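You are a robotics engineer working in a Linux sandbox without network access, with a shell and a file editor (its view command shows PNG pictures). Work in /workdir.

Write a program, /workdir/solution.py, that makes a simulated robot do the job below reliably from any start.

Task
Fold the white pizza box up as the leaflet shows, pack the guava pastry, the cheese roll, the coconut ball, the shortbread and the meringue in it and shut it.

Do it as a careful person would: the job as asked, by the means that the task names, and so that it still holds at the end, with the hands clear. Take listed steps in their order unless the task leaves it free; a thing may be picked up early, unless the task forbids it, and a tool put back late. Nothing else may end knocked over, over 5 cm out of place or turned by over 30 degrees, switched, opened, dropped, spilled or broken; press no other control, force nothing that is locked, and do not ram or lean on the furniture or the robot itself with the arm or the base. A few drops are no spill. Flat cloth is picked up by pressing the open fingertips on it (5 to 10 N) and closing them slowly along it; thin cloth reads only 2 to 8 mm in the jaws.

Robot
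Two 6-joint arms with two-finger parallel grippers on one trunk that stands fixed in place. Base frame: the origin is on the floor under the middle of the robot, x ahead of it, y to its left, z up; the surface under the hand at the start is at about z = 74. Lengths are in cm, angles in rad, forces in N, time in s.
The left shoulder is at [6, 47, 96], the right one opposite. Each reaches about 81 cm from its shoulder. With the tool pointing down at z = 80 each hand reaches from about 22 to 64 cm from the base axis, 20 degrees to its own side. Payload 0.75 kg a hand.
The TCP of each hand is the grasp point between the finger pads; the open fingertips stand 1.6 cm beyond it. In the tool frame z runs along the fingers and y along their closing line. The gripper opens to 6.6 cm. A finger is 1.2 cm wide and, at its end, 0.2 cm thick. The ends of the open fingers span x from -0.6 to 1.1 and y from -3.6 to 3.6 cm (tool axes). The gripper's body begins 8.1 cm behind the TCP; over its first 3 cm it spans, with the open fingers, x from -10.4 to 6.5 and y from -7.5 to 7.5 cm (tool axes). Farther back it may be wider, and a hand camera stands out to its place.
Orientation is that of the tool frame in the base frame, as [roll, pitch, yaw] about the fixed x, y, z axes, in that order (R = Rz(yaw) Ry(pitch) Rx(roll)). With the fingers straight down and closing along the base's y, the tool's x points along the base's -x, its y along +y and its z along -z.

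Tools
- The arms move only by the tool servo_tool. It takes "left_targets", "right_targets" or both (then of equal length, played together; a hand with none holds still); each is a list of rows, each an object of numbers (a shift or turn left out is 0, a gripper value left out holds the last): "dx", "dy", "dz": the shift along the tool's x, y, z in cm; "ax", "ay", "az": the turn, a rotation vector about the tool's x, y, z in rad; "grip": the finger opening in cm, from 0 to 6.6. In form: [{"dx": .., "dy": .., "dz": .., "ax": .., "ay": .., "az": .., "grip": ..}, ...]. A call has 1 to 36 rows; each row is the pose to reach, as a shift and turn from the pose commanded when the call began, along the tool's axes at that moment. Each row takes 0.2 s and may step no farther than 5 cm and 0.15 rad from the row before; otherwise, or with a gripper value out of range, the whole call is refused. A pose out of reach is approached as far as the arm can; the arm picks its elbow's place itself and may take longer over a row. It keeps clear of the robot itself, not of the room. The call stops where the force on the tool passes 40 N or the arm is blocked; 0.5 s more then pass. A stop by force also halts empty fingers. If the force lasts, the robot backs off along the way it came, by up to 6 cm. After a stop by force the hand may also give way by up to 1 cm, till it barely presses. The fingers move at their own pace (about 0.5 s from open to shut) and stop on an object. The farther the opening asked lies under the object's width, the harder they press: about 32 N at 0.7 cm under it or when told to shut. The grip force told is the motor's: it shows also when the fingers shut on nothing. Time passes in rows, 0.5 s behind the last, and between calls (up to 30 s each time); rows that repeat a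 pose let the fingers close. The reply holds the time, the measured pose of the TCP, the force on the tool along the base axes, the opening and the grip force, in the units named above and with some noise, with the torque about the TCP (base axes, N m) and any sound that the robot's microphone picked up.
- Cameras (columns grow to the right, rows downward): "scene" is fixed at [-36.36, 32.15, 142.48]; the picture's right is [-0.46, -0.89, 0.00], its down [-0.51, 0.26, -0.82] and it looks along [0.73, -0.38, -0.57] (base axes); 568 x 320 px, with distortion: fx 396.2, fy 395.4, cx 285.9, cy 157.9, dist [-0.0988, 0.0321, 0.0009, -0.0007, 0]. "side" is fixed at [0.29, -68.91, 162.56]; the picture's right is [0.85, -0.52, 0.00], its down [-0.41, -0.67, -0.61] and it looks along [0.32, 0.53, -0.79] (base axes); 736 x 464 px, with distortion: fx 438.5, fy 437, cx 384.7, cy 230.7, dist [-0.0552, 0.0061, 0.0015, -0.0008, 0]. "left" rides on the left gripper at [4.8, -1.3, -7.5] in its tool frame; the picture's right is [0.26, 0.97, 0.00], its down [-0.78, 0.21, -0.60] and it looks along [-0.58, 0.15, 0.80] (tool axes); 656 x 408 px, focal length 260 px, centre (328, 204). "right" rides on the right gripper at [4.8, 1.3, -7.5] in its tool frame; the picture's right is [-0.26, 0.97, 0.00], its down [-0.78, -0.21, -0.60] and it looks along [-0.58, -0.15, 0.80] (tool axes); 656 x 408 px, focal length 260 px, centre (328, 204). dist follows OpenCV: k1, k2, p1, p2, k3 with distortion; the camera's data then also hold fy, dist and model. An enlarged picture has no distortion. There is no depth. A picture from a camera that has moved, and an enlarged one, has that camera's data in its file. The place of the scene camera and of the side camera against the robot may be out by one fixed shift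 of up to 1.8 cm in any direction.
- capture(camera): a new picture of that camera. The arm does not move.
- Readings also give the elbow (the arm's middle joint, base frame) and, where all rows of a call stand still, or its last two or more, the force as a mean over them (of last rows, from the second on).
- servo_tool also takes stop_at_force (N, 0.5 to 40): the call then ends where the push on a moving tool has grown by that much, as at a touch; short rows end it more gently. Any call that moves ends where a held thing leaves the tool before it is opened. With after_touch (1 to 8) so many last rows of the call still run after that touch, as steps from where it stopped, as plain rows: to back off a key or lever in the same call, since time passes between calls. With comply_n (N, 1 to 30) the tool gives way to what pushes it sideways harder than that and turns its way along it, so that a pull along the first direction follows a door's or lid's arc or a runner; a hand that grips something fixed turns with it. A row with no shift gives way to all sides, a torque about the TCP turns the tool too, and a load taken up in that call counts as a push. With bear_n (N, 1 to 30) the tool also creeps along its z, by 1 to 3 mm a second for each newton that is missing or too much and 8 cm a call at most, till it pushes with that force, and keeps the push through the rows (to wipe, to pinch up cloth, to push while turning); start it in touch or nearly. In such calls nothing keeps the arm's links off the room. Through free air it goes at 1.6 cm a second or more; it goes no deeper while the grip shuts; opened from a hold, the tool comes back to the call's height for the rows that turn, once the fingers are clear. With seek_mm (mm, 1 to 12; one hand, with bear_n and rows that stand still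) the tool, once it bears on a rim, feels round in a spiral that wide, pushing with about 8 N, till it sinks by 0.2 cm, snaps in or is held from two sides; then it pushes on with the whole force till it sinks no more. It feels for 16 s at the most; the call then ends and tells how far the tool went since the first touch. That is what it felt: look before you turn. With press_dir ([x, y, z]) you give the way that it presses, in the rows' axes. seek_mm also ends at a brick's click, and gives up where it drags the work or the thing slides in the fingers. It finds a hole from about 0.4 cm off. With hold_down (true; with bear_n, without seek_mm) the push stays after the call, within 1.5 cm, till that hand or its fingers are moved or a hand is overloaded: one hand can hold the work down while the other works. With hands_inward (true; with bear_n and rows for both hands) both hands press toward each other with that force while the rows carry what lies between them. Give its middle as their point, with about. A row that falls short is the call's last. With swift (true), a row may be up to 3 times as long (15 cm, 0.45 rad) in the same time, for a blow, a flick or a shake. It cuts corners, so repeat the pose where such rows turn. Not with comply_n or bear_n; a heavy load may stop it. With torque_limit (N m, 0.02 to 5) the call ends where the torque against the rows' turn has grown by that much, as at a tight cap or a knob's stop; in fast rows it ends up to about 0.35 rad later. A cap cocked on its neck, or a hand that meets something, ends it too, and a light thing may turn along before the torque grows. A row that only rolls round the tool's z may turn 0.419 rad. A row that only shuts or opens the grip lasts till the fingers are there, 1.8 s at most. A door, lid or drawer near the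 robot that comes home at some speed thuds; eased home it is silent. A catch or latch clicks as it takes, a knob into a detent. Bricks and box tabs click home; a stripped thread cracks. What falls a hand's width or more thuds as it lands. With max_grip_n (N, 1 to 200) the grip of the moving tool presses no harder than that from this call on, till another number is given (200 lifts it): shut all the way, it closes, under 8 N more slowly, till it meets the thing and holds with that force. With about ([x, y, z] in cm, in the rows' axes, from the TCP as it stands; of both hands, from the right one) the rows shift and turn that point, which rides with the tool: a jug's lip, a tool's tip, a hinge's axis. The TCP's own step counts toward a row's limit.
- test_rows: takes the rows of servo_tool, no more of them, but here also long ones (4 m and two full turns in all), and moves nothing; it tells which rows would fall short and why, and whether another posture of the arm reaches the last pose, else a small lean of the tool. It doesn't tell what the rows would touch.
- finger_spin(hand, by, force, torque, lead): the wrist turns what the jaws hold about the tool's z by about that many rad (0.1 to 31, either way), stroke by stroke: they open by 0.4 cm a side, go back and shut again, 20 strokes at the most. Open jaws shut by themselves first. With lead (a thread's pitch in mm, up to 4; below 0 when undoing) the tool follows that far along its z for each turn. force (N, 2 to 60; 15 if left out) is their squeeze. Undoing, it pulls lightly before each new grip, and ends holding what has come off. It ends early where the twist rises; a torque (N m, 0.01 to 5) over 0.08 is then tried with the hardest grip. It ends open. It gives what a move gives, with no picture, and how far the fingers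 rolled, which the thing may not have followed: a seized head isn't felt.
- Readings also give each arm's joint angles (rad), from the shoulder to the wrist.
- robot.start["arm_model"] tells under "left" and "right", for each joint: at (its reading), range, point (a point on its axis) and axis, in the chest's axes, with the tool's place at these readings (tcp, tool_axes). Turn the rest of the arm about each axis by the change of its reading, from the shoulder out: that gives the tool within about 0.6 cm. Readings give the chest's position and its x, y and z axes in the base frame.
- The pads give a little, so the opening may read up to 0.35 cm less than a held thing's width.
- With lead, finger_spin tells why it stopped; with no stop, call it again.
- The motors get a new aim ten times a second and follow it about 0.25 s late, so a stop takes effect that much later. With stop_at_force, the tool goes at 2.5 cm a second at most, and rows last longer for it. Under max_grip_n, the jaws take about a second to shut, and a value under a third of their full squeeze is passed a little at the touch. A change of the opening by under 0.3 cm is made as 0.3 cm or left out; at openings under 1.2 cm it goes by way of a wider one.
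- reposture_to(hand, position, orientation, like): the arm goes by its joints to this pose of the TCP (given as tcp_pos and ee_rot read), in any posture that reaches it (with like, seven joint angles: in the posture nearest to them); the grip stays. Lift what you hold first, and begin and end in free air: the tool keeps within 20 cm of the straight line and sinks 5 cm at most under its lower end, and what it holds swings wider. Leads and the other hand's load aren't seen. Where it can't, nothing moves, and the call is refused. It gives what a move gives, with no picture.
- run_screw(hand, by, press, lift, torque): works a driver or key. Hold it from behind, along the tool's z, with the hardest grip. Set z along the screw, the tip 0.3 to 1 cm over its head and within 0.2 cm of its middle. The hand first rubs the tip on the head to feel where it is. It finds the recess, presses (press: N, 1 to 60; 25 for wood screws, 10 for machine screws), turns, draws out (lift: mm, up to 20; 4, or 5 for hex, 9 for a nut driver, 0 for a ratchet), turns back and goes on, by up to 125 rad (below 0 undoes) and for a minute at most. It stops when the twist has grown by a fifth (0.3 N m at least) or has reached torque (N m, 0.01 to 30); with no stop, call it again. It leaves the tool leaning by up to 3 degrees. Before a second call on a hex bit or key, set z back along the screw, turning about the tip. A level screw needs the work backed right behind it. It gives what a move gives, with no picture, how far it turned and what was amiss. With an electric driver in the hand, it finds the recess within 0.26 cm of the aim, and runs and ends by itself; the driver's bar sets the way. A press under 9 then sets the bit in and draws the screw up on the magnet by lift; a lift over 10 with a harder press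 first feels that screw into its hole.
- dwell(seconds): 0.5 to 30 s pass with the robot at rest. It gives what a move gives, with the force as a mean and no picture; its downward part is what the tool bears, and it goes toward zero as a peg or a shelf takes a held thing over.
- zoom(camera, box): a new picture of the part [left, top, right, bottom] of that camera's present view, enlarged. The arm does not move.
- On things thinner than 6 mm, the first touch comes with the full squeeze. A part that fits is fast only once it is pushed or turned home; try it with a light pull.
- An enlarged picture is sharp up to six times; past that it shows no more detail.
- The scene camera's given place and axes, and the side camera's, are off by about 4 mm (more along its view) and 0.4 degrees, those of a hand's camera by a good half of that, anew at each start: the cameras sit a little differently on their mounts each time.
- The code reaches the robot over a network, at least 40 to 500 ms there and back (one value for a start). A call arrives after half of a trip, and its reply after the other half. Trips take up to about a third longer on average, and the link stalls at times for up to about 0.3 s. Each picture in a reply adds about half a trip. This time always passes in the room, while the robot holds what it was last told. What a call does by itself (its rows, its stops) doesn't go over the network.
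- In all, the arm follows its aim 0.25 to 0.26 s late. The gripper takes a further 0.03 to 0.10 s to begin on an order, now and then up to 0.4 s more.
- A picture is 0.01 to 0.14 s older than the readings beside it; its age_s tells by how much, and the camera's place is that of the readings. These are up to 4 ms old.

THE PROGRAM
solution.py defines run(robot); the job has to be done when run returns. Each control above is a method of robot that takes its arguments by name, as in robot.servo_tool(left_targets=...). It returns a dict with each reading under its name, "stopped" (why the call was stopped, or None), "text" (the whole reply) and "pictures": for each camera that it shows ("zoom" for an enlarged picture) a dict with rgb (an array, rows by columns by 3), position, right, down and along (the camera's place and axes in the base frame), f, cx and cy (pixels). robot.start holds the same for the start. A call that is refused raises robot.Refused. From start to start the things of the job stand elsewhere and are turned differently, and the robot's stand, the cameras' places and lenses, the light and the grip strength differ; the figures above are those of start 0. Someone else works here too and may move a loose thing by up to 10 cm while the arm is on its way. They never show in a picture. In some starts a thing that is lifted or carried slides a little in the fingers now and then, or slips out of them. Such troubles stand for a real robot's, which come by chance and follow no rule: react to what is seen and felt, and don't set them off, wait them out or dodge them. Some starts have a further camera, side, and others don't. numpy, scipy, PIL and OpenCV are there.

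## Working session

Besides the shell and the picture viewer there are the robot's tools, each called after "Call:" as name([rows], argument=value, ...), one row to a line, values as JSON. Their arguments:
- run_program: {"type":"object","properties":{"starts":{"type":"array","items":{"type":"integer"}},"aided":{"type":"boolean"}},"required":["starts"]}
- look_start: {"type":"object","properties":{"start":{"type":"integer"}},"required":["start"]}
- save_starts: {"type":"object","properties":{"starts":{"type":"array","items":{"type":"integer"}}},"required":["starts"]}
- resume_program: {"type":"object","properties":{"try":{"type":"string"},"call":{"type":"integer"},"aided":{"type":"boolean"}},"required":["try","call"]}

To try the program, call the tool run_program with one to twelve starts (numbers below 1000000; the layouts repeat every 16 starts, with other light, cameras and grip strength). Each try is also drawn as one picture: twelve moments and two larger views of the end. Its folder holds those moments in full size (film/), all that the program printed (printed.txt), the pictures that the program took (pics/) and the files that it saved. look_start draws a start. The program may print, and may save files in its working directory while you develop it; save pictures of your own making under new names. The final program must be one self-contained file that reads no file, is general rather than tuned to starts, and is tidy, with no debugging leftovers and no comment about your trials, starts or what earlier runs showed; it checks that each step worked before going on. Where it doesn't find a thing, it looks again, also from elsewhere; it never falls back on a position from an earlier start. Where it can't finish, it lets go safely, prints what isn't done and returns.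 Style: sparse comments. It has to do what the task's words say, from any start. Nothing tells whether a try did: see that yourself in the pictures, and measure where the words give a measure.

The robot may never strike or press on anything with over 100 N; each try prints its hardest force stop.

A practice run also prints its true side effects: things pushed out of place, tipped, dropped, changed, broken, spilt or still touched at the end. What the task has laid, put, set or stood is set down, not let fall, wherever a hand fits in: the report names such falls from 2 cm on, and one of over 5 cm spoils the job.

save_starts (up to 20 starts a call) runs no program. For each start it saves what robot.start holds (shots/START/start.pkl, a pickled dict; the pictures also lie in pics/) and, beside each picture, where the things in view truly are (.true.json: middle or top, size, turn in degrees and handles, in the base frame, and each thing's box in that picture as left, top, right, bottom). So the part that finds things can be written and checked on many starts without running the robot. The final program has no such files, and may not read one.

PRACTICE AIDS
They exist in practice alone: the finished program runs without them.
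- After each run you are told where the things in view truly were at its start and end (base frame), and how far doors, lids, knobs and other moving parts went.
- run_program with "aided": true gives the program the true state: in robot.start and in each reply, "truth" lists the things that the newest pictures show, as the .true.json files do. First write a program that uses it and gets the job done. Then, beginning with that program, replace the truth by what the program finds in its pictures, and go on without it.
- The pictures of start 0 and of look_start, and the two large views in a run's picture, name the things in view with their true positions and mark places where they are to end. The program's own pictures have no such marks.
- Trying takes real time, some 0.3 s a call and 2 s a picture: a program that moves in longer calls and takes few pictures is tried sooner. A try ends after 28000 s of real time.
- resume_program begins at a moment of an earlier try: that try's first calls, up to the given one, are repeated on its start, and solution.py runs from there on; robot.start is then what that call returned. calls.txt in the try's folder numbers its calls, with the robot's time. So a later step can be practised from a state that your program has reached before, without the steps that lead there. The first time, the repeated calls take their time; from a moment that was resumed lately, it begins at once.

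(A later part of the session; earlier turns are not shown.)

```bash
cd /workdir; cat dev/model.py dev/arm.py dev/rig.py
```

```text
import numpy as np
import cv2
from scipy.spatial.transform import Rotation as Rot

THICK = 0.28
UP = np.array([0.0, 0.0, 1.0])


def rv(v):
    return Rot.from_rotvec(v).as_matrix()


def rvec(R):
    return Rot.from_matrix(R).as_rotvec()


def frame(R=np.eye(3), p=(0, 0, 0)):
    T = np.eye(4)
    T[:3, :3], T[:3, 3] = R, p
    return T


def apply(T, P):
    return np.asarray(P, float) @ T[:3, :3].T + T[:3, 3]


def turn_about(point, vec):
    R = rv(vec)
    return frame(R, np.asarray(point, float) - R @ np.asarray(point, float))


def both(half):
    return half + [(-x, y) for x, y in half[::-1]]


def make_panels():
    """name: (parent, point on the crease, way the panel lies from it, flat outline)"""
    p = {
        'base': (None, (0, 0), (0, 1), both([(11.15, -9.65), (11.15, 9.65)])),
        'front': ('base', (0, 9.65), (0, 1), both([(11.25, 9.65), (11.25, 14.45)])),
        'top': ('front', (0, 14.45), (0, 1), both([(10.87, 14.45), (10.85, 15.14)])),
        'inner': ('top', (0, 15.14), (0, 1), both([(10.85, 15.14), (10.55, 19.72)])),
        'back': ('base', (0, -9.65), (0, -1), both([(11.15, -14.45), (11.15, -9.65)])),
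        'lid': ('back', (0, -14.45), (0, -1), both([(10.7, -32.78), (10.7, -14.45)])),
        'flap': ('lid', (0, -32.78), (0, -1), both([(9.03, -36.9), (10.22, -32.78)])),
    }
    wing = [(10.7, -32.22), (14.7, -30.7), (14.7, -19.55), (13.95, -18.0), (13.1, -16.75),
            (12.25, -15.85), (11.45, -15.3), (10.7, -15.12)]
    front_ear = [(11.45, 9.32), (15.73, 9.32), (15.73, 13.27), (14.7, 15.3), (11.45, 15.3)]
    back_ear = [(11.45, -14.95), (14.75, -14.95), (15.73, -12.95), (15.73, -9.32), (11.45, -9.32)]
    side = [(11.15, -9.38), (15.95, -9.38), (15.95, 9.38), (11.15, 9.38)]
    for s, n in ((1, '+'), (-1, '-')):
        def put(poly):
            return [(s * x, y) for x, y in poly[::s]]
        p['side' + n] = ('base', (s * 11.15, 0), (s, 0), put(side))
        p['fear' + n] = ('side' + n, (s * 13.6, 9.32), (0, 1), put(front_ear))
        p['bear' + n] = ('side' + n, (s * 13.6, -9.32), (0, -1), put(back_ear))
        p['wing' + n] = ('lid', (s * 10.65, -23.6), (s, 0), put(wing))
    return p


PANELS = make_panels()
SLOTS = [[(s * x, y) for x, y in [(4.34, 8.75), (4.34, 9.2), (7.96, 9.2), (7.96, 8.75)][::s]]
         for s in (1, -1)]


def panel_frames(folds):
    """Where each panel's flat coordinates lie in the box frame, for folds in degrees."""
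    F = {'base': frame(p=(0, 0, THICK / 2))}
    for name, (parent, point, way, _) in PANELS.items():
        if parent:
            axis = np.array([way[1], -way[0], 0.0]) * np.radians(folds.get(name, 0.0))
            F[name] = F[parent] @ turn_about((*point, 0), axis)
    return F


def make_prisms():
    out = {}
    for name, (_, _, _, poly) in PANELS.items():
        a = np.array(poly)
        d = np.roll(a, -1, 0) - a
        n = np.c_[d[:, 1], -d[:, 0], 0 * d[:, 0]] / np.linalg.norm(d, axis=1)[:, None]
        out[name] = (np.vstack([UP, -UP, n]), np.r_[THICK / 2, THICK / 2, (n[:, :2] * a).sum(1)])
    return out


PRISMS = make_prisms()


def cast(F, eye, rays):
    """Depth, panel number and face normal where each ray meets the box."""
    depth = np.full(len(rays), np.inf)
    which = np.full(len(rays), -1)
    face = np.zeros(len(rays), int)
    normal = np.zeros((len(rays), 3))
    for k, (name, (n, d)) in enumerate(PRISMS.items()):
        n = n @ F[name][:3, :3].T
        gap = d + n @ (F[name][:3, 3] - eye)
        rate = rays @ n.T
        t = gap / np.where(abs(rate) < 1e-9, 1e-9, rate)
        entry = np.where(rate < 0, t, -np.inf)
        near, far = entry.max(1), np.where(rate >= 0, t, np.inf).min(1)
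        hit = (near < far) & (near > 0) & (near < depth)
        depth[hit], which[hit], face[hit] = near[hit], k, entry.argmax(1)[hit]
        normal[hit] = n[face[hit]]
    return depth, which, face, normal


def make_samples(step=0.45):
    names, pts, outs, slot = [], [], [], []
    polys = [(n, v[3], False) for n, v in PANELS.items()] + [('base', s, True) for s in SLOTS]
    for name, poly, is_slot in polys:
        a = np.array(poly)
        for p, q in zip(a, np.roll(a, -1, 0)):
            length = np.linalg.norm(q - p)
            n = max(1, int(length / step))
            for u in (np.arange(n) + 0.5) / n:
                names.append(name)
                pts.append([*(p + u * (q - p)), 0])
                outs.append([(q - p)[1] / length, -(q - p)[0] / length, 0])
                slot.append(is_slot)
    index = np.array([list(PANELS).index(n) for n in names])
    return index, np.array(pts), np.array(outs), np.array(slot)


S_PANEL, S_POINT, S_OUT, S_SLOT = make_samples()


class View:
    """A picture with its camera; pose is the camera's frame (right, down, along)."""

    def __init__(self, pic):
        self.rgb = np.asarray(pic['rgb'])
        self.h, self.w = self.rgb.shape[:2]
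        self.K = np.array([[pic['f'], 0, pic['cx'] - 0.5],
                           [0, pic.get('fy', pic['f']), pic['cy'] - 0.5], [0, 0, 1.0]])
        self.dist = np.array(pic['dist'] if pic.get('dist') is not None else np.zeros(5), float)
        axes = np.c_[pic['right'], pic['down'], pic['along']]
        self.pose = frame(Rot.from_matrix(axes).as_matrix(), pic['position'])

    def project(self, pose, P):
        Q = (np.asarray(P, float) - pose[:3, 3]) @ pose[:3, :3]
        z = np.maximum(Q[..., 2], 1e-3)
        x, y = Q[..., 0] / z, Q[..., 1] / z
        k1, k2, p1, p2, k3 = self.dist
        r = np.minimum(x * x + y * y, 2.0)
        g = 1 + r * (k1 + r * (k2 + r * k3))
        x, y = x * g + 2 * p1 * x * y + p2 * (r + 2 * x * x), y * g + p1 * (r + 2 * y * y) + 2 * p2 * x * y
        return np.stack([self.K[0, 2] + self.K[0, 0] * x, self.K[1, 2] + self.K[1, 1] * y], -1)

    def rays(self, pose, uv):
        xy = cv2.undistortPoints(np.asarray(uv, float).reshape(-1, 1, 2), self.K, self.dist)[:, 0]
        d = np.c_[xy, np.ones(len(xy))] @ pose[:3, :3].T
        return d / np.linalg.norm(d, axis=1)[:, None]

    def inside(self, uv, margin=2):
        return ((uv[..., 0] >= margin) & (uv[..., 0] < self.w - 1 - margin)
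                & (uv[..., 1] >= margin) & (uv[..., 1] < self.h - 1 - margin))


def place_samples(F, index, local):
    M = np.array([F[n] for n in PANELS])[index]
    return np.einsum('nij,nj->ni', M[:, :3, :3], local) + M[:, :3, 3]


def visible_edges(view, pose, folds):
    """Edge points of the faces that the camera sees: panel, flat place, pixel, normal, kind."""
    F = panel_frames(folds)
    eye = pose[:3, 3]
    facing = np.array([np.sign((eye - F[n][:3, 3]) @ F[n][:3, 2]) for n in PANELS])
    local = S_POINT + np.outer(facing[S_PANEL], UP) * THICK / 2
    P = place_samples(F, S_PANEL, local)
    uv = view.project(pose, P)
    along = view.project(pose, place_samples(F, S_PANEL, local + 0.05 * np.cross(UP, S_OUT))) - uv
    out = view.project(pose, place_samples(F, S_PANEL, local + 0.05 * S_OUT)) - uv
    n = np.c_[along[:, 1], -along[:, 0]] / (np.linalg.norm(along, axis=1)[:, None] + 1e-9)
    n *= np.sign((n * out).sum(1))[:, None]
    keep = np.flatnonzero(view.inside(uv) & ((P - eye) @ pose[:3, 2] > 2))
    if not len(keep):
        return S_PANEL[keep], local[keep], uv[keep], n[keep], keep
    _, which, face, normal = cast(F, eye, view.rays(pose, uv[keep] - 1.2 * n[keep]))
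    d1, _, face1, normal1 = cast(F, eye, view.rays(pose, uv[keep] + 1.2 * n[keep]))
    d2, _, _, _ = cast(F, eye, view.rays(pose, uv[keep] + (2 + view.K[0, 0] * THICK / np.linalg.norm(P[keep] - eye, axis=1))[:, None] * n[keep]))
    own = (which == S_PANEL[keep]) & (face < 2)
    behind = d1 - np.linalg.norm(P[keep] - eye, axis=1)
    free = np.isinf(d1) | ((face1 >= 2) & np.isinf(d2)) | S_SLOT[keep]
    step = (behind > 1.0) | (face1 >= 2)
    bend = (normal * normal1).sum(1) < 0.8
    kind = np.where(free, 0, np.where(step, 1, np.where(bend, 2, -1)))
    ok = own & (kind >= 0)
    keep = keep[ok]
    return S_PANEL[keep], local[keep], uv[keep], n[keep], kind[ok]
from model import *

TABLE = 74.0
TIP = np.array([0.3, 0.0, 1.6])
DOWN = np.diag([-1.0, 1.0, -1.0])
JOINTS = [0, 1, 3, 4, 5, 6]
STIFFNESS = 100 * np.array([74.0, 230, 222, 47, 170, 10])
MOUNT = {'left': frame(rv([-0.543, -0.418, 1.264]), [4.76, -1.258, -7.504]),
         'right': frame(rv([-0.448, -0.582, 1.760]), [4.775, 1.262, -7.464])}


def inv(T):
    return frame(T[:3, :3].T, -T[:3, :3].T @ T[:3, 3])


def gap(A, B):
    """Shift and turn that take pose A to pose B, in the outer frame's axes."""
    return np.r_[B[:3, 3] - A[:3, 3], rvec(B[:3, :3] @ A[:3, :3].T)]


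def nudge(T, d):
    return frame(rv(d[3:]) @ T[:3, :3], T[:3, 3] + d[:3])


class Arm:
    """Kinematics of one arm. Poses are those of the point between the fingertips."""

    def __init__(self, side, start):
        m = start['arm_model'][side]
        chest = frame(np.array(start['chest axes']).T, start['chest position'])
        self.side = side
        self.at = np.array(m['at'])[JOINTS]
        self.range = np.array(m['range'])[JOINTS]
        self.point = apply(chest, np.array(m['point'])[JOINTS])
        self.axis = np.array(m['axis'])[JOINTS] @ chest[:3, :3].T
        self.axis /= np.linalg.norm(self.axis, axis=1)[:, None]
        self.cross = [np.cross(np.eye(3), a) for a in self.axis]
        self.home = chest @ frame(Rot.from_matrix(np.array(m['tool_axes']).T).as_matrix(), m['tcp'])
        self.cal = np.zeros(15)
        self.band = np.radians([0.2, 0.55, 0.5, 0.25, 0.2, 0.35])
        self.bias = np.zeros(6)
        self.doubt = np.tile(np.diag(np.radians([0.4, 0.15]) ** 2), (6, 1, 1))
        self.read(start)
        self.settle()
        self.grip = self.opening

    def settle(self):
        """Take the reading as the command, as the robot does after a stop."""
        self.aim, self.sent = self.q.copy(), self.chain(self.q)[0]
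        self.way, self.push, self.led = np.zeros(6), np.zeros(6), np.zeros(6)
        self.doubt[:, 0, 0] += np.radians(0.4) ** 2

    def lead(self, q, push):
        """How far the joints' commands must lie ahead for a force and torque at the tips."""
        if not push.any():
            return np.zeros(6)
        T, J, _ = self.chain(q)
        return J.T @ np.r_[push[:3], push[3:] + np.cross(T[:3, :3] @ TIP, push[:3])] / STIFFNESS

    def chain(self, q):
        R, p = np.eye(3), np.zeros(3)
        axes, points = np.zeros((6, 3)), np.zeros((6, 3))
        for i, a in enumerate(q - self.at):
            axes[i], points[i] = R @ self.axis[i], R @ self.point[i] + p
            K = self.cross[i]
            R = R @ (np.eye(3) + np.sin(a) * K + (1 - np.cos(a)) * K @ K)
            p = points[i] - R @ self.point[i]
        T = frame(R, p) @ self.home
        return T, np.vstack([np.cross(axes, T[:3, 3] - points).T, axes.T]), points

    def invert(self, T, q, steps=12):
        for _ in range(steps):
            now, J, _ = self.chain(q)
            e = gap(now, T) * [1, 1, 1, 20, 20, 20]
            if e @ e < 1e-5:
                break
            J = J * np.array([1, 1, 1, 20, 20, 20])[:, None]
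            step = np.linalg.solve(J.T @ J + 0.05 * np.eye(6), J.T @ e)
            q = q + step / max(1.0, abs(step).max() / 0.4)
        return q, np.linalg.norm(e)

    def read(self, reply):
        s = self.side
        T = frame(Rot.from_euler('xyz', reply[s + '_ee_rot']).as_matrix(), reply[s + '_tcp_pos'])
        joints = np.array(reply[s + '_joint angles'])[JOINTS]
        self.q = (joints + self.invert(T, joints)[0]) / 2
        self.opening = reply[s + '_opening']
        self.force = np.array(reply[s + '_wrist_force'])

    def tool(self, q, cal=None):
        cal = self.cal if cal is None else cal
        return frame(p=cal[12:]) @ self.chain(q + cal[:6])[0]

    def camera(self, cal=None):
        cal = self.cal if cal is None else cal
        return self.tool(self.q, cal) @ nudge(MOUNT[self.side], np.r_[cal[6:9], cal[9:12]])

    def pose(self, q=None):
        return self.tool(self.q if q is None else q) @ frame(p=TIP)

    def solve(self, T, q, steps=12):
        q, miss = self.invert(frame(p=-self.cal[12:]) @ T @ frame(p=-TIP), q + self.cal[:6], steps)
        return q - self.cal[:6], miss

    def allows(self, q):
        return bool((q > self.range[:, 0] + 0.04).all() and (q < self.range[:, 1] - 0.04).all() and q[2] > 0.36 and q[4] > 0.17)

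    def posture(self, T):
        """Joint angles for a pose with the elbow up and the wrist not flipped, or None."""
        wrist = T[:3, 3] - 21.6 * T[:3, 2] - self.point[1]
        swing = np.arctan2(wrist[1], wrist[0]) * np.sign(self.axis[0][2])
        q = np.array([swing, 0.3, 1.3, 0.0, 1.5, 0.0])
        q[5] = rvec(self.pose(q)[:3, :3].T @ T[:3, :3])[2]
        q, miss = self.solve(T, q, 40)
        q[5] = (q[5] + np.pi) % (2 * np.pi) - np.pi
        return q if miss < 0.1 and self.allows(q) else None
from arm import *
import time

FOLDS = [n for n in PANELS if n != 'base']
CAL = {'right': slice(0, 15), 'left': slice(15, 30)}
CAM = {'scene': slice(30, 36), 'side': slice(36, 42)}
BOX, FOLD = slice(42, 45), slice(45, 45 + len(FOLDS))


def sample(img, uv):
    uv = uv.astype(np.float32)
    return cv2.remap(img, uv[..., 0], uv[..., 1], cv2.INTER_LINEAR, borderMode=cv2.BORDER_REPLICATE)


def finger_edges(opening):
    rows = []
    a, b = np.array([0.8, opening / 2 + 0.015, 1.6]), np.array([-0.21, opening / 2 + 0.015, 1.6])
    for s in (1, -1):
        for p, d, u in ((a, b - a, np.linspace(0.25, 0.75, 6)),
                        (b, [-1.747, 0.471, -5], np.linspace(0.08, 0.85, 14)),
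                        (a + [0, 0.15, 0], [0.989, 2.234, -5], np.linspace(0.08, 0.6, 12))):
            rows.append(np.c_[p + np.outer(u, d), np.tile(d, (len(u), 1))] * [1, s, 1, 1, s, 1])
    return np.vstack(rows)


def finger_mask(view, mount, opening):
    mask = np.zeros((view.h, view.w), np.uint8)
    for s in (1, -1):
        pts = [(x, s * (opening / 2 + y), z) for z, xs, ys in
               ((1.6, (-0.21, 0.8), (0, 0.2)), (-3.0, (-1.85, 1.75), (0.4, 2.3)),
                (-5.0, (-2.7, 2.5), (0.6, 3.1)), (-7.5, (-2.7, 2.0), (0.6, 3.1)))
               for x in xs for y in ys]
        uv = np.clip(view.project(mount, pts), -3000, 3000)
        cv2.fillConvexPoly(mask, cv2.convexHull(uv.astype(np.int32)), 1)
    return cv2.dilate(mask, np.ones((7, 7), np.uint8))


class Edges:
    """Edge strengths of a picture along given normals."""

    def __init__(self, view, mask=None):
        rgb = cv2.GaussianBlur(view.rgb.astype(np.float32), (0, 0), 0.7)
        white = rgb.min(2)
        top = np.percentile(white, 98)
        self.view = view
        self.white = (white / top).astype(np.float32)
        self.hidden = (np.zeros_like(white) if mask is None else mask).astype(np.float32)
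        dark = (rgb.max(2) < 0.3 * top).astype(np.uint8)
        dark = cv2.morphologyEx(dark, cv2.MORPH_OPEN, np.ones((7, 7), np.uint8))
        self.hidden = np.maximum(self.hidden, cv2.dilate(dark, np.ones((3, 3), np.uint8)))

    def profile(self, uv, n, kind, reach):
        s = np.arange(-reach - 2, reach + 2.01, 0.5)
        pts = uv[:, None] + s[None, :, None] * n[:, None]
        w = sample(self.white, pts)
        inner, outer = w[:, 2:-6], w[:, 6:-2]
        g = (inner - outer) / np.maximum(np.maximum(inner, outer), 0.4)
        g = np.where(kind[:, None] == 0, g, abs(g) * 2)
        seen = (sample(self.hidden, pts[:, 4:-4]) < 0.1) & self.view.inside(pts[:, 4:-4])
        return s[4:-4], np.where(seen & (w[:, :-8] > 0.3), np.minimum(g, 0.35) + 0.05 * g, 0), seen

    def match(self, uv, n, kind, reach):
        s, g, seen = self.profile(uv, n, kind, reach)
        k = np.clip((g * np.exp(-0.5 * (s / reach) ** 2)).argmax(1), 1, len(s) - 2)
        r = np.arange(len(k))
        wide = sample(self.white, uv[:, None] + (s[k][:, None] + np.arange(-2.5, 2.6, 0.5))[..., None] * n[:, None])
        slope = wide[:, :-1] - wide[:, 1:]
        slope = np.maximum(slope * np.sign(slope[:, 3:7].sum(1))[:, None], 0) ** 2 + 1e-9
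        off = s[k] + slope @ np.arange(-2.25, 2.3, 0.5) / slope.sum(1)
        return off, g[r, k] > 0.08, seen[:, len(s) // 2]


class Rig:
    def __init__(self, robot):
        self.robot = robot
        self.arms = {s: Arm(s, robot.start) for s in CAL}
        self.x = np.zeros(FOLD.stop)
        arm = [0.02, 0.01, 0.01, 0.06, 0.06, 0.06] + [0.2] * 3 + [0.004] * 3
        self.P = np.diag(np.square(arm + [0.01, 0.01, 0.3] + arm + [1.0, 1.0, 0.3]
                                   + ([1.5] * 3 + [0.008] * 3) * 2 + [1.5, 1.5, 0.05] + [0.1] * len(FOLDS)))
        self.reply = robot.start

    def box(self, x=None):
        bx, by, turn = (self.x if x is None else x)[BOX]
        return frame(rv([0, 0, turn]), [bx, by, TABLE])

    @property
    def folds(self):
        return dict(zip(FOLDS, self.x[FOLD]))

    def expect(self, name, angle, spread):
        i = FOLD.start + FOLDS.index(name)
        self.x[i] = angle
        self.P[i, :] = self.P[:, i] = 0
        self.P[i, i] = spread ** 2

    def loosen(self, shift, turn):
        self.P[BOX, BOX] += np.diag([shift, shift, turn]) ** 2

    def store(self, x, P):
        self.x, self.P = x, (P + P.T) / 2
        for s, arm in self.arms.items():
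            arm.cal = x[CAL[s]]

    def eye(self, camera, view, x):
        if camera in CAL:
            return inv(self.box(x)) @ self.arms[camera].camera(x[CAL[camera]])
        return inv(self.box(x)) @ nudge(view.pose, x[CAM[camera]])

    def picture(self, camera):
        return View(self.robot.capture(camera=camera)['pictures'][camera])

    def hidden(self, camera, view):
        if camera not in CAL:
            return np.zeros((view.h, view.w), np.uint8)
        arm = self.arms[camera]
        return finger_mask(view, nudge(MOUNT[camera], arm.cal[6:12]), arm.opening)

    def fit_mount(self, side, view):
        arm, part = self.arms[side], slice(CAL[side].start + 6, CAL[side].start + 12)
        E = finger_edges(arm.opening)
        value = cv2.GaussianBlur(view.rgb.astype(np.float32).max(2), (0, 0), 0.6)
        d, prior = self.x[part].copy(), np.linalg.inv(self.P[part, part])
        for reach in (16, 8, 4, 3):
            def pixels(d, pts=E[:, :3]):
                return view.project(nudge(MOUNT[side], d), pts)
            uv = pixels(d)
            t = pixels(d, E[:, :3] + 0.01 * E[:, 3:]) - uv
            n = np.c_[t[:, 1], -t[:, 0]] / np.linalg.norm(t, axis=1)[:, None]
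            core = np.repeat(pixels(d, [[0, s * (arm.opening / 2 + 0.5), -1] for s in (1, -1)]), len(E) // 2, 0)
            n *= np.sign(((uv - core) * n).sum(1))[:, None]
            s = np.arange(-reach - 1, reach + 1.01, 0.25)
            p = sample(value, uv[:, None] + s[None, :, None] * n[:, None])
            g = np.where(p[:, :-8] < 110, p[:, 8:] - p[:, :-8], 0)
            ok = (g.max(1) > 30) & view.inside(uv)
            target = uv + s[4:-4][g.argmax(1)][:, None] * n
            for _ in range(3):
                e = ((pixels(d) - target) * n).sum(1)
                J = np.stack([((pixels(d + h) - pixels(d)) * n).sum(1) / 1e-4 for h in 1e-4 * np.eye(6)], 1)
                scale = max(0.6, reach / 5)
                w = ok / (scale ** 2 + e ** 2) * 0.3
                H = J.T @ (J * w[:, None]) + prior
                d = d - np.linalg.solve(H, J.T @ (w * e) + prior @ (d - self.x[part]))
        if (ok & (abs(e) < 1)).sum() < 30:
            return False
        self.x[part] = d
        self.P[part, part] = np.linalg.inv(H) + np.diag([0.03] * 3 + [0.0] * 3) ** 2
        self.store(self.x, self.P)
        return True

    def fit(self, camera, view, guess, reaches):
        """Fit the box to one picture; gives the new state, its covariance and the match."""
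        edges = Edges(view, self.hidden(camera, view))
        pose0, folds0 = self.eye(camera, view, self.x), guess[FOLD]
        m = 6 + len(FOLDS)
        G = np.zeros((m, len(self.x)))
        G[6:, FOLD] = np.eye(len(FOLDS))
        for i in np.r_[CAL.get(camera) or CAM[camera], BOX]:
            x = self.x.copy()
            x[i] += 1e-5
            G[:6, i] = gap(pose0, self.eye(camera, view, x)) / 1e-5
        S = G @ self.P @ G.T + np.diag([0.04] * 3 + [0.0015] * 3 + [0.3] * len(FOLDS)) ** 2
        prior = np.linalg.inv(S)
        y = np.r_[gap(pose0, self.eye(camera, view, guess)), 0 * folds0]
        free = list(range(6)) + [i for i in range(6, m) if S[i, i] > 0.5]

        def unpack(y):
            return nudge(pose0, y[:6]), dict(zip(FOLDS, folds0 + y[6:]))

        for reach in reaches:
            index, local, uv, n, kind = visible_edges(view, *unpack(y))
            if len(index) < 10:
                return None
            off, found, seen = edges.match(uv, n, kind, reach)
            target = uv + off[:, None] * n

            def misfit(y):
                pose, folds = unpack(y)
                return ((view.project(pose, place_samples(panel_frames(folds), index, local)) - target) * n).sum(1)

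            e = misfit(y)
            J = np.zeros((len(e), m))
            for i in free:
                J[:, i] = (misfit(y + 1e-4 * np.eye(m)[i]) - e) / 1e-4
            scale, step = max(0.7, reach / 4), np.zeros(m)
            for _ in range(5):
                w = found * np.where(kind == 0, 0.3, 0.15) / (1 + ((e + J @ step) / scale) ** 2) ** 2 / scale ** 2
                H = J.T @ (J * w[:, None]) + prior
                step = -np.linalg.solve(H, J.T @ (w * e) + prior @ y)
            y, e = y + step, e + J @ step
        gain = self.P @ G.T @ prior
        good = found & (abs(e) < 1.5)
        outline = seen & (kind == 0)
        return dict(x=np.r_[self.x[:FOLD.start], folds0] + gain @ y, P=self.P - gain @ (S - np.linalg.inv(H)) @ gain.T,
                    score=good.sum() - 1.5 * (seen & ~good).sum() - y @ prior @ y / 2,
                    count=int(good.sum()), share=(good & outline).sum() / max(1, outline.sum()),
                    surprise=float(y @ prior @ y), pose=unpack(y)[0], folds=unpack(y)[1])

    def plan(self, arm, path, speed=2.5, spin=0.11):
        """Rows of joint angles, opening and push through (pose, opening[, push]) points."""
        rows, q, last, grip, push = [], arm.aim, arm.pose(arm.aim), arm.grip, arm.push
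        for T, opening, *more in path:
            d = gap(last, T)
            load = more[0] if more else np.zeros(6)
            opening = grip if opening is None else opening
            n = max(1, int(np.ceil(max(np.linalg.norm(d[:3]) / speed, np.linalg.norm(d[3:]) / spin,
                                       np.linalg.norm((load - push)[:3]) / 7) - 0.01)))
            u0 = 0.0
            for end in np.arange(1, n + 1) / n:
                while u0 < end:
                    u = end
                    ahead, miss = arm.solve(nudge(last, d * u), q)
                    parts = np.ceil(abs(ahead - q).max() / (1.6 * spin))
                    if parts > 1:
                        u = u0 + (end - u0) / parts
                        ahead, miss = arm.solve(nudge(last, d * u), q)
                    if miss > 0.1 or not arm.allows(ahead) or len(rows) > 400:
                        raise OutOfReach(f'{arm.side} hand: {T[:3, 3].round(1)}')
                    q, u0 = ahead, u
                    rows.append((q, grip + (opening - grip) * u, push + (load - push) * u))
            last, grip, push = T, opening, load
        return rows

    def send(self, plans, **options):
        """Play joint rows, leading each joint by its friction band and by the push wanted."""
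        total = max(len(p) for p in plans.values())
        for first in range(0, total, 34):
            targets, last = {}, {}
            for side, rows in plans.items():
                arm, out, before = self.arms[side], [], np.eye(4)
                for k in range(first, min(first + 34, total)):
                    q, grip, push = rows[min(k, len(rows) - 1)]
                    lead = arm.lead(q, push)
                    arm.way = np.clip(arm.way + (q + lead - arm.aim - arm.led) / np.radians(0.15), -1, 1)
                    T = arm.chain(q + lead + arm.bias + arm.band * arm.way)[0]
                    arm.aim, arm.grip, arm.push, arm.led = q, grip, push, lead
                    d = gap(np.eye(4), inv(arm.sent) @ T)
                    step = gap(before, frame(rv(d[3:]), d[:3]))
                    step /= max(1.0, np.linalg.norm(step[:3]) / 4.9, np.linalg.norm(step[3:]) / 0.147)
                    before = nudge(before, step)
                    d, T = gap(np.eye(4), before), arm.sent @ before
                    out.append(dict(zip(('dx', 'dy', 'dz', 'ax', 'ay', 'az', 'grip'),
                                        map(float, [*d, np.clip(grip, 0, 6.6)]))))
                targets[side + '_targets'], last[side] = out + out[-1:], T
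            self.reply = self.robot.servo_tool(**targets, **options)
            for side, arm in self.arms.items():
                arm.read(self.reply)
                arm.sent = last.get(side, arm.sent)
            if self.reply['stopped'] or 'out of reach' in self.reply['text']:
                for side in plans:
                    self.arms[side].settle()
                return False
        return True

    def move(self, side, path, speed=2.5, spin=0.11, **options):
        return self.send({side: self.plan(self.arms[side], path, speed, spin)}, **options)

    def route(self, side, poses, opening=None):
        """Straight lines through free air, the wrist turning within its range."""
        arm = self.arms[side]
        path, q = [], arm.aim
        for T in poses:
            goal = arm.posture(T)
            if goal is None:
                raise OutOfReach(f'{side} hand: {T[:3, 3].round(1)}')
            p0 = arm.pose(q)[:3, 3]
            n = int(abs(goal - q)[3:].max() / 0.5) + 1
            for u in np.arange(1, n + 1) / n:
                path.append((frame(arm.pose(q + u * (goal - q))[:3, :3], p0 + u * (T[:3, 3] - p0)), opening))
            q = goal
        return path

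    def travel(self, side, poses, opening=None, speed=3.8):
        ok = self.move(side, self.route(side, poses, opening), speed, 0.125)
        if ok:
            self.learn(side)
        return ok

    def learn(self, side):
        """In free air, what is left between aim and reading is the servo's own error."""
        arm = self.arms[side]
        for j in range(6):
            h = np.array([1.0, arm.way[j]])
            P = arm.doubt[j] + np.diag(np.radians([0.08, 0.02]) ** 2)
            gain = P @ h / (h @ P @ h + np.radians(0.12) ** 2)
            arm.bias[j], arm.band[j] = [arm.bias[j], arm.band[j]] + gain * (arm.aim[j] - arm.q[j])
            arm.doubt[j] = P - np.outer(gain, h @ P)
        arm.band = np.clip(arm.band, 0.001, 0.02)

    def error(self, side):
        arm = self.arms[side]
        return gap(arm.pose(arm.aim), arm.pose())


class OutOfReach(Exception):
    pass
```

```bash
cd /workdir; cat dev/scene.py dev/hands.py
```

```text
from rig import *

CELL = 0.5
GRID = np.stack(np.meshgrid(np.arange(5, 90, CELL), np.arange(-100, 60, CELL), indexing='ij'), -1)


def balanced(view):
    """The picture scaled so that the white card reads 1 in each colour."""
    rgb = cv2.GaussianBlur(view.rgb.astype(np.float32), (0, 0), 1.0)
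    low = rgb.min(2)
    bright = (low > np.percentile(low, 90)) & (low < 250)
    return rgb / np.maximum(np.median(rgb[bright], 0) if bright.sum() > 500 else np.full(3, 255.0), 60)


def surfaces(view):
    """Masks of white card and of the bare teal table."""
    r, g, b = np.moveaxis(balanced(view), 2, 0)
    low, high = np.minimum(np.minimum(r, g), b), np.maximum(np.maximum(r, g), b)
    return (low > 0.55) & (low > 0.82 * high), (g > 0.17) & (r < 0.8 * g) & (b < 1.16 * g) & (b > 0.75 * g)


def on_table(view, pose, masks, z=TABLE):
    """Picture masks laid out on the table's grid."""
    P = np.dstack([GRID, np.full(GRID.shape[:2], z)])
    uv = view.project(pose, P)
    seen = view.inside(uv) & ((P - pose[:3, 3]) @ pose[:3, 2] > 3)
    return [seen & (sample(m.astype(np.float32), uv) > 0.5) for m in masks]


def locate(rig, camera, view, turns):
    """Best place and turn for the box's outline in one picture, and how well it matches."""
    pose, box = rig.box() @ rig.eye(camera, view, rig.x), rig.box()
    white, _ = surfaces(view)
    free = ~rig.hidden(camera, view).astype(bool)
    white, free = on_table(view, pose, [white & free, free])
    vote = np.pad(np.where(white, 1.0, -1.0) * free, 100).astype(np.float32)
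    F, eye, best = panel_frames(rig.folds), pose[:3, 3], (-np.inf,)
    for turn in turns:
        shape = np.zeros((201, 201), np.uint8)
        for name, (_, _, _, poly) in PANELS.items():
            P = apply(box @ frame(rv(UP * turn)) @ F[name], np.c_[poly, np.zeros(len(poly))])
            P = eye + (P - eye) * ((eye[2] - TABLE) / np.maximum(eye[2] - P[:, 2:], 3))
            cv2.fillPoly(shape, [np.round((P - box[:3, 3])[:, 1::-1] / CELL + 100).astype(np.int32)], 1)
        outer, inner = (cv2.morphologyEx(shape, op, np.ones((7, 7), np.uint8)) for op in (cv2.MORPH_DILATE, cv2.MORPH_ERODE))
        weight = (0.3 * shape + 2.0 * shape - inner - outer).astype(np.float32)
        score = cv2.matchTemplate(vote, weight, cv2.TM_CCORR) * (GRID[..., 0] < 60)
        i = np.unravel_index(score.argmax(), score.shape)
        best = max(best, (score[i] * CELL ** 2, *GRID[i], rig.x[BOX][2] + turn))
    return np.array(best[1:]), best[0]
from scene import *

WIDE = 6.6
PLATFORM = (17.0, 92.5)
BODY = np.array([(x, y, z) for x, y in ((-4.0, 7.5), (-4.0, -7.5), (3.0, 7.5), (3.0, -7.5), (6.0, 2.5), (6.0, -2.5))
                 for z in (-9.7, -12.7)] + [(x, y, -20.0) for x in (-3.5, 3.5) for y in (-3.5, 3.5)])


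class Unfinished(Exception):
    pass


def upright(yaw=0.0, lean=0.0, toward=90.0):
    """Hand pointing down, turned by yaw; its top leans toward a compass direction (degrees)."""
    way = np.array([np.cos(np.radians(toward)), np.sin(np.radians(toward)), 0])
    return rv(np.cross(UP, way) * np.radians(lean)) @ rv(UP * np.radians(yaw)) @ DOWN


def raised(T, by):
    return frame(p=by * UP) @ T


def box_at(place):
    return frame(rv(UP * place[2]), [*place[:2], TABLE])


def off_platform(T):
    P = apply(T, BODY)
    return bool(((P[:, 0] > PLATFORM[0]) | (P[:, 2] > PLATFORM[1])).all())


class Hands(Rig):
    """Moving about over the table and keeping track of the box."""

    def __init__(self, robot):
        super().__init__(robot)
        self.shots = []
        self.mounted = set()

    def note(self, tag, side='right'):
        pass

    def reaches(self, side, T):
        return off_platform(T) and self.arms[side].posture(T) is not None

    def hop(self, side, T, opening=None, height=8.0):
        """Go to a pose by way of a height that clears the box's walls."""
        arm = self.arms[side]
        now = arm.pose(arm.aim)
        far = np.linalg.norm(gap(now, T) * [1, 1, 0, 4, 4, 4]) > 1.5
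        before = [raised(now, TABLE + height - now[2, 3])] * bool(far and now[2, 3] < TABLE + height - 1.2)
        after = [raised(T, TABLE + height - T[2, 3])] * bool(far and T[2, 3] < TABLE + height - 1.2)
        before, after = ([P for P in (raised(V, -by) for V in via for by in (0, 1.5, 3, 6, 12)) if arm.posture(P) is not None][:1]
                         for via in (before, after))
        for _ in range(3):
            if self.travel(side, before + after + [T], opening):
                return
            self.move(side, [(raised(arm.pose(arm.aim), 4), None)])
            before = []
        raise Unfinished(f'the {side} hand is blocked')

    def shot(self, side):
        view = self.picture(side)
        if side not in self.mounted and self.arms[side].opening > 6 and self.fit_mount(side, view):
            self.mounted.add(side)
        return view

    def best_fit(self, side, view, guesses, reaches=(24, 16, 10, 6, 4, 3)):
        """Fit from each of several guesses of the state and keep the one that matches best."""
        fits = [f for f in (self.fit(side, view, guess, reaches) for guess in guesses) if f]
        best = max(fits, key=lambda f: f['score'], default=None)
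        self.seen = (view, best)
        if best and best['count'] > 30 and best['share'] > 0.72 and best['surprise'] < 30:
            self.store(best['x'], best['P'])
            return True
        return False

    def variants(self, part, values):
        out = [self.x.copy() for _ in values]
        for x, value in zip(out, values):
            x[part] = value
        return out

    def search(self, side, view, turn=45, moved=True):
        """Find the box anywhere in a picture."""
        x, P = self.x.copy(), self.P.copy()
        place, _ = locate(self, side, view, np.radians(np.arange(-turn, turn + 1, 3)))
        steps = [(0, 0, 0), (2, 0, 0.08), (-2, 0, -0.08), (0, 3, -0.08), (0, -3, 0.08), (2, -3, -0.12), (-2, 3, 0.12)]
        if moved:
            self.x[BOX] = place
            self.P[BOX, :] = self.P[:, BOX] = 0
            self.loosen(3, 0.1)
        if self.best_fit(side, view, self.variants(BOX, place + steps), (40, 24, 16, 10, 6, 4, 3)) \
                and self.seen[1]['count'] > 80:
            return True
        self.store(x, P)
        return False

    def overview(self, side='right'):
        """Look for the box from high up, from several places if need be."""
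        for x, y, yaw in ((30, -28, 0), (36, -18, 0), (32, -42, 0), (38, -30, 90), (26, -15, 0)):
            self.hop('right', frame(upright(yaw), (x, y, TABLE + 29)), WIDE, 29)
            if self.search('right', self.shot('right')):
                return
        raise Unfinished('the box is not to be seen')

    def see(self, side='right', guesses=({},), drift=1.0):
        """Update the box's place from the hand's camera; guesses are rival sets of changed folds."""
        view = self.shot(side)
        self.loosen(drift, 0.03 * drift)
        self.P[FOLD, FOLD] += np.diag(self.x[FOLD] > 10)
        for name in guesses[0]:
            self.expect(name, guesses[0][name], 6)
        states = self.variants(FOLD, [list({**self.folds, **guess}.values()) for guess in guesses])
        if self.best_fit(side, view, states):
            return True
        shifts = [apply(self.box(), step)[:2] for step in ((2, 0, 0), (-2, 0, 0), (0, 2, 0), (0, -2, 0))]
        if self.best_fit(side, view, [np.r_[x[:BOX.start], shift, x[BOX.stop - 1:]] for x in states for shift in shifts]):
            return True
        if self.search(side, view, 21):
            return True
        self.overview()
        return False

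    def stand_over(self, side, pose_of, opening=WIDE, height=8.0):
        """Go to a pose given in terms of the box, until a look from there confirms its place."""
        for _ in range(4):
            T = pose_of()
            self.hop(side, T, opening, height)
            if self.see(side) and np.linalg.norm(gap(T, pose_of())[:3]) < 1.5:
                return
        raise Unfinished('the box does not stay in its place')

    def survey(self):
        """Find the box, learn the right arm's errors on it and map the free part of the table."""
        self.x[BOX] = 38, -25, 0
        self.overview()
        middle = np.array([np.clip(self.x[BOX][0], 36, 41), np.clip(self.x[BOX][1], -32, -22), TABLE])
        for offset, yaw, lean, toward in (((0, -8, 22), 0, 15, 180), ((2, -14, 17), 90, 0, 0), ((-6, 2, 11), 90, 25, -20),
                                          ((4, 14, 16), -90, 15, 150), ((-2, 6, 10), 0, 0, 0)):
            self.hop('right', frame(upright(yaw, lean, toward), middle + offset), WIDE)
            if self.see(drift=0.02):
                self.shots.append((self.seen[0], self.arms['right'].q.copy()))
            self.note('survey')
        self.map_table()

    def map_table(self):
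        arm = self.arms['right']
        mount = nudge(MOUNT['right'], arm.cal[6:12])
        free = np.zeros(GRID.shape[:2], np.uint8)
        for view, q in self.shots:
            free |= on_table(view, arm.tool(q) @ mount, [surfaces(view)[1] & ~finger_mask(view, mount, WIDE).astype(bool)])[0]
        self.shots = []
        rows = free[:, (GRID[0, :, 1] > -70) & (GRID[0, :, 1] < 0)].sum(1) > 12
        self.table_edge = GRID[rows.argmax(), 0, 0]
        free[GRID[..., 0] < self.table_edge + 2] = 1
        for poly in self.outline(self.x[BOX]):
            cv2.fillPoly(free, [np.round((poly - GRID[0, 0])[:, ::-1] / CELL).astype(np.int32)], 1)
        free = cv2.morphologyEx(free, cv2.MORPH_CLOSE, np.ones((3, 3), np.uint8))
        count, label, stats, _ = cv2.connectedComponentsWithStats(1 - free)
        blocked = (stats[:, cv2.CC_STAT_AREA] * CELL ** 2 > 120)[label] & (label > 0)
        self.room = cv2.distanceTransform((~blocked).astype(np.uint8), cv2.DIST_L2, 5) * CELL

    def outline(self, place):
        F, B = panel_frames(self.folds), box_at(place)
        return [apply(B @ F[n], np.c_[v[3], np.zeros(len(v[3]))])[:, :2] for n, v in PANELS.items()]

    def clearance(self, places):
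        """Free table round the parts of the box that lie low, at each of these places."""
        P = place_samples(panel_frames(self.folds), S_PANEL, S_POINT)
        P = P[P[:, 2] < 1.5][::3]
        c, s = np.cos(places[:, 2:]), np.sin(places[:, 2:])
        i = (places[:, :1] + c * P[:, 0] - s * P[:, 1] - GRID[0, 0, 0]) / CELL
        j = (places[:, 1:2] + s * P[:, 0] + c * P[:, 1] - GRID[0, 0, 1]) / CELL
        return self.room[np.clip(i.round().astype(int), 0, len(GRID) - 1),
                         np.clip(j.round().astype(int), 0, GRID.shape[1] - 1)].min(1)

    def let_go(self, side='right', opening=WIDE, by=6.5):
        arm = self.arms[side]
        T = arm.pose(arm.aim)
        self.move(side, [(T, opening), (raised(T, 0.5), opening), (raised(T, by), opening)])
        self.learn(side)

    def make_room(self, want, needs, margin=2.5):
        """Unless the hands reach all that they need to, bring the box to the nearest free place where they do."""
        def fits(place):
            return all(self.reaches(side, T) for side, T in needs(box_at(place)))

        for _ in range(4):
            if fits(self.x[BOX]):
                return True
            turns = np.radians([-8, -4, 0, 4, 8]) if max(self.folds['side+'], self.folds['side-']) > 55 else self.x[BOX][2:]
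            steps = np.stack(np.meshgrid(np.arange(-7, 7.1, 0.5), np.arange(-12, 12.1, 1.5), turns), -1).reshape(-1, 3)
            places = steps + [*want, 0]
            room = self.clearance(places)
            cost = np.linalg.norm(steps * [1, 0.4, 12], axis=1) + 2.5 * np.maximum(0, margin - room)
            order = [i for i in cost.argsort() if room[i] > 0.4 and places[i, 0] > self.table_edge + 7][:400]
            place = next((p for p in places[order] if fits(p) and fits(p - [0.5, 0, 0]) and fits(p + [0.5, -0.7, 0])), None)
            if place is None:
                return False
            self.shift_box(place)
        return fits(self.x[BOX])

    def shift_box(self, place):
        """Carry the box by a raised side, or drag it under the fingertips while it is flat."""
        holds = [frame(upright(90), (s * 11.5, y, 2.3)) for s, n in ((1, 'side+'), (-1, 'side-')) for y in (-3, 4)
                 if self.folds[n] > 55]
        hold = next((H for H in holds if self.reaches('right', self.box() @ H) and self.reaches('right', box_at(place) @ H)), None)
        if hold is None:
            place = np.r_[place[:2], self.x[BOX][2]]
            H = frame(upright(0), (3, 0, THICK))
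            self.stand_over('right', lambda: raised(self.box() @ H, 7))
            A, B = self.box() @ H, box_at(place) @ H
            way = (B - A)[:3, 3] / (np.linalg.norm((B - A)[:3, 3]) + 1e-6)
            down = np.r_[-12 * UP, 0, 0, 0]
            pull = down + np.r_[5 * way, 0, 0, 0]
            self.move('right', [(raised(A, 0.5), WIDE), (A, WIDE, down), (A, WIDE, pull), (B, WIDE, pull), (B, WIDE, down)], 1.5)
            self.let_go()
        else:
            self.stand_over('right', lambda: raised(self.box() @ hold, 5.5))
            A, B = self.box() @ hold, box_at(place) @ hold
            self.move('right', [(A, 3.5), (A, 2), (A, 1), (A, 0), (A, 0), (raised(A, 0.15), 0)], 2, max_grip_n=200)
            self.move('right', [(raised(B, 0.15), 0)], 1.5, 0.06)
            self.move('right', [(B, 1), (B, 2.5), (B, 4), (raised(B, 5.5), WIDE)])
            self.learn('right')
        self.x[BOX] = place
        self.note('shifted')
        self.see(drift=1.3)
```

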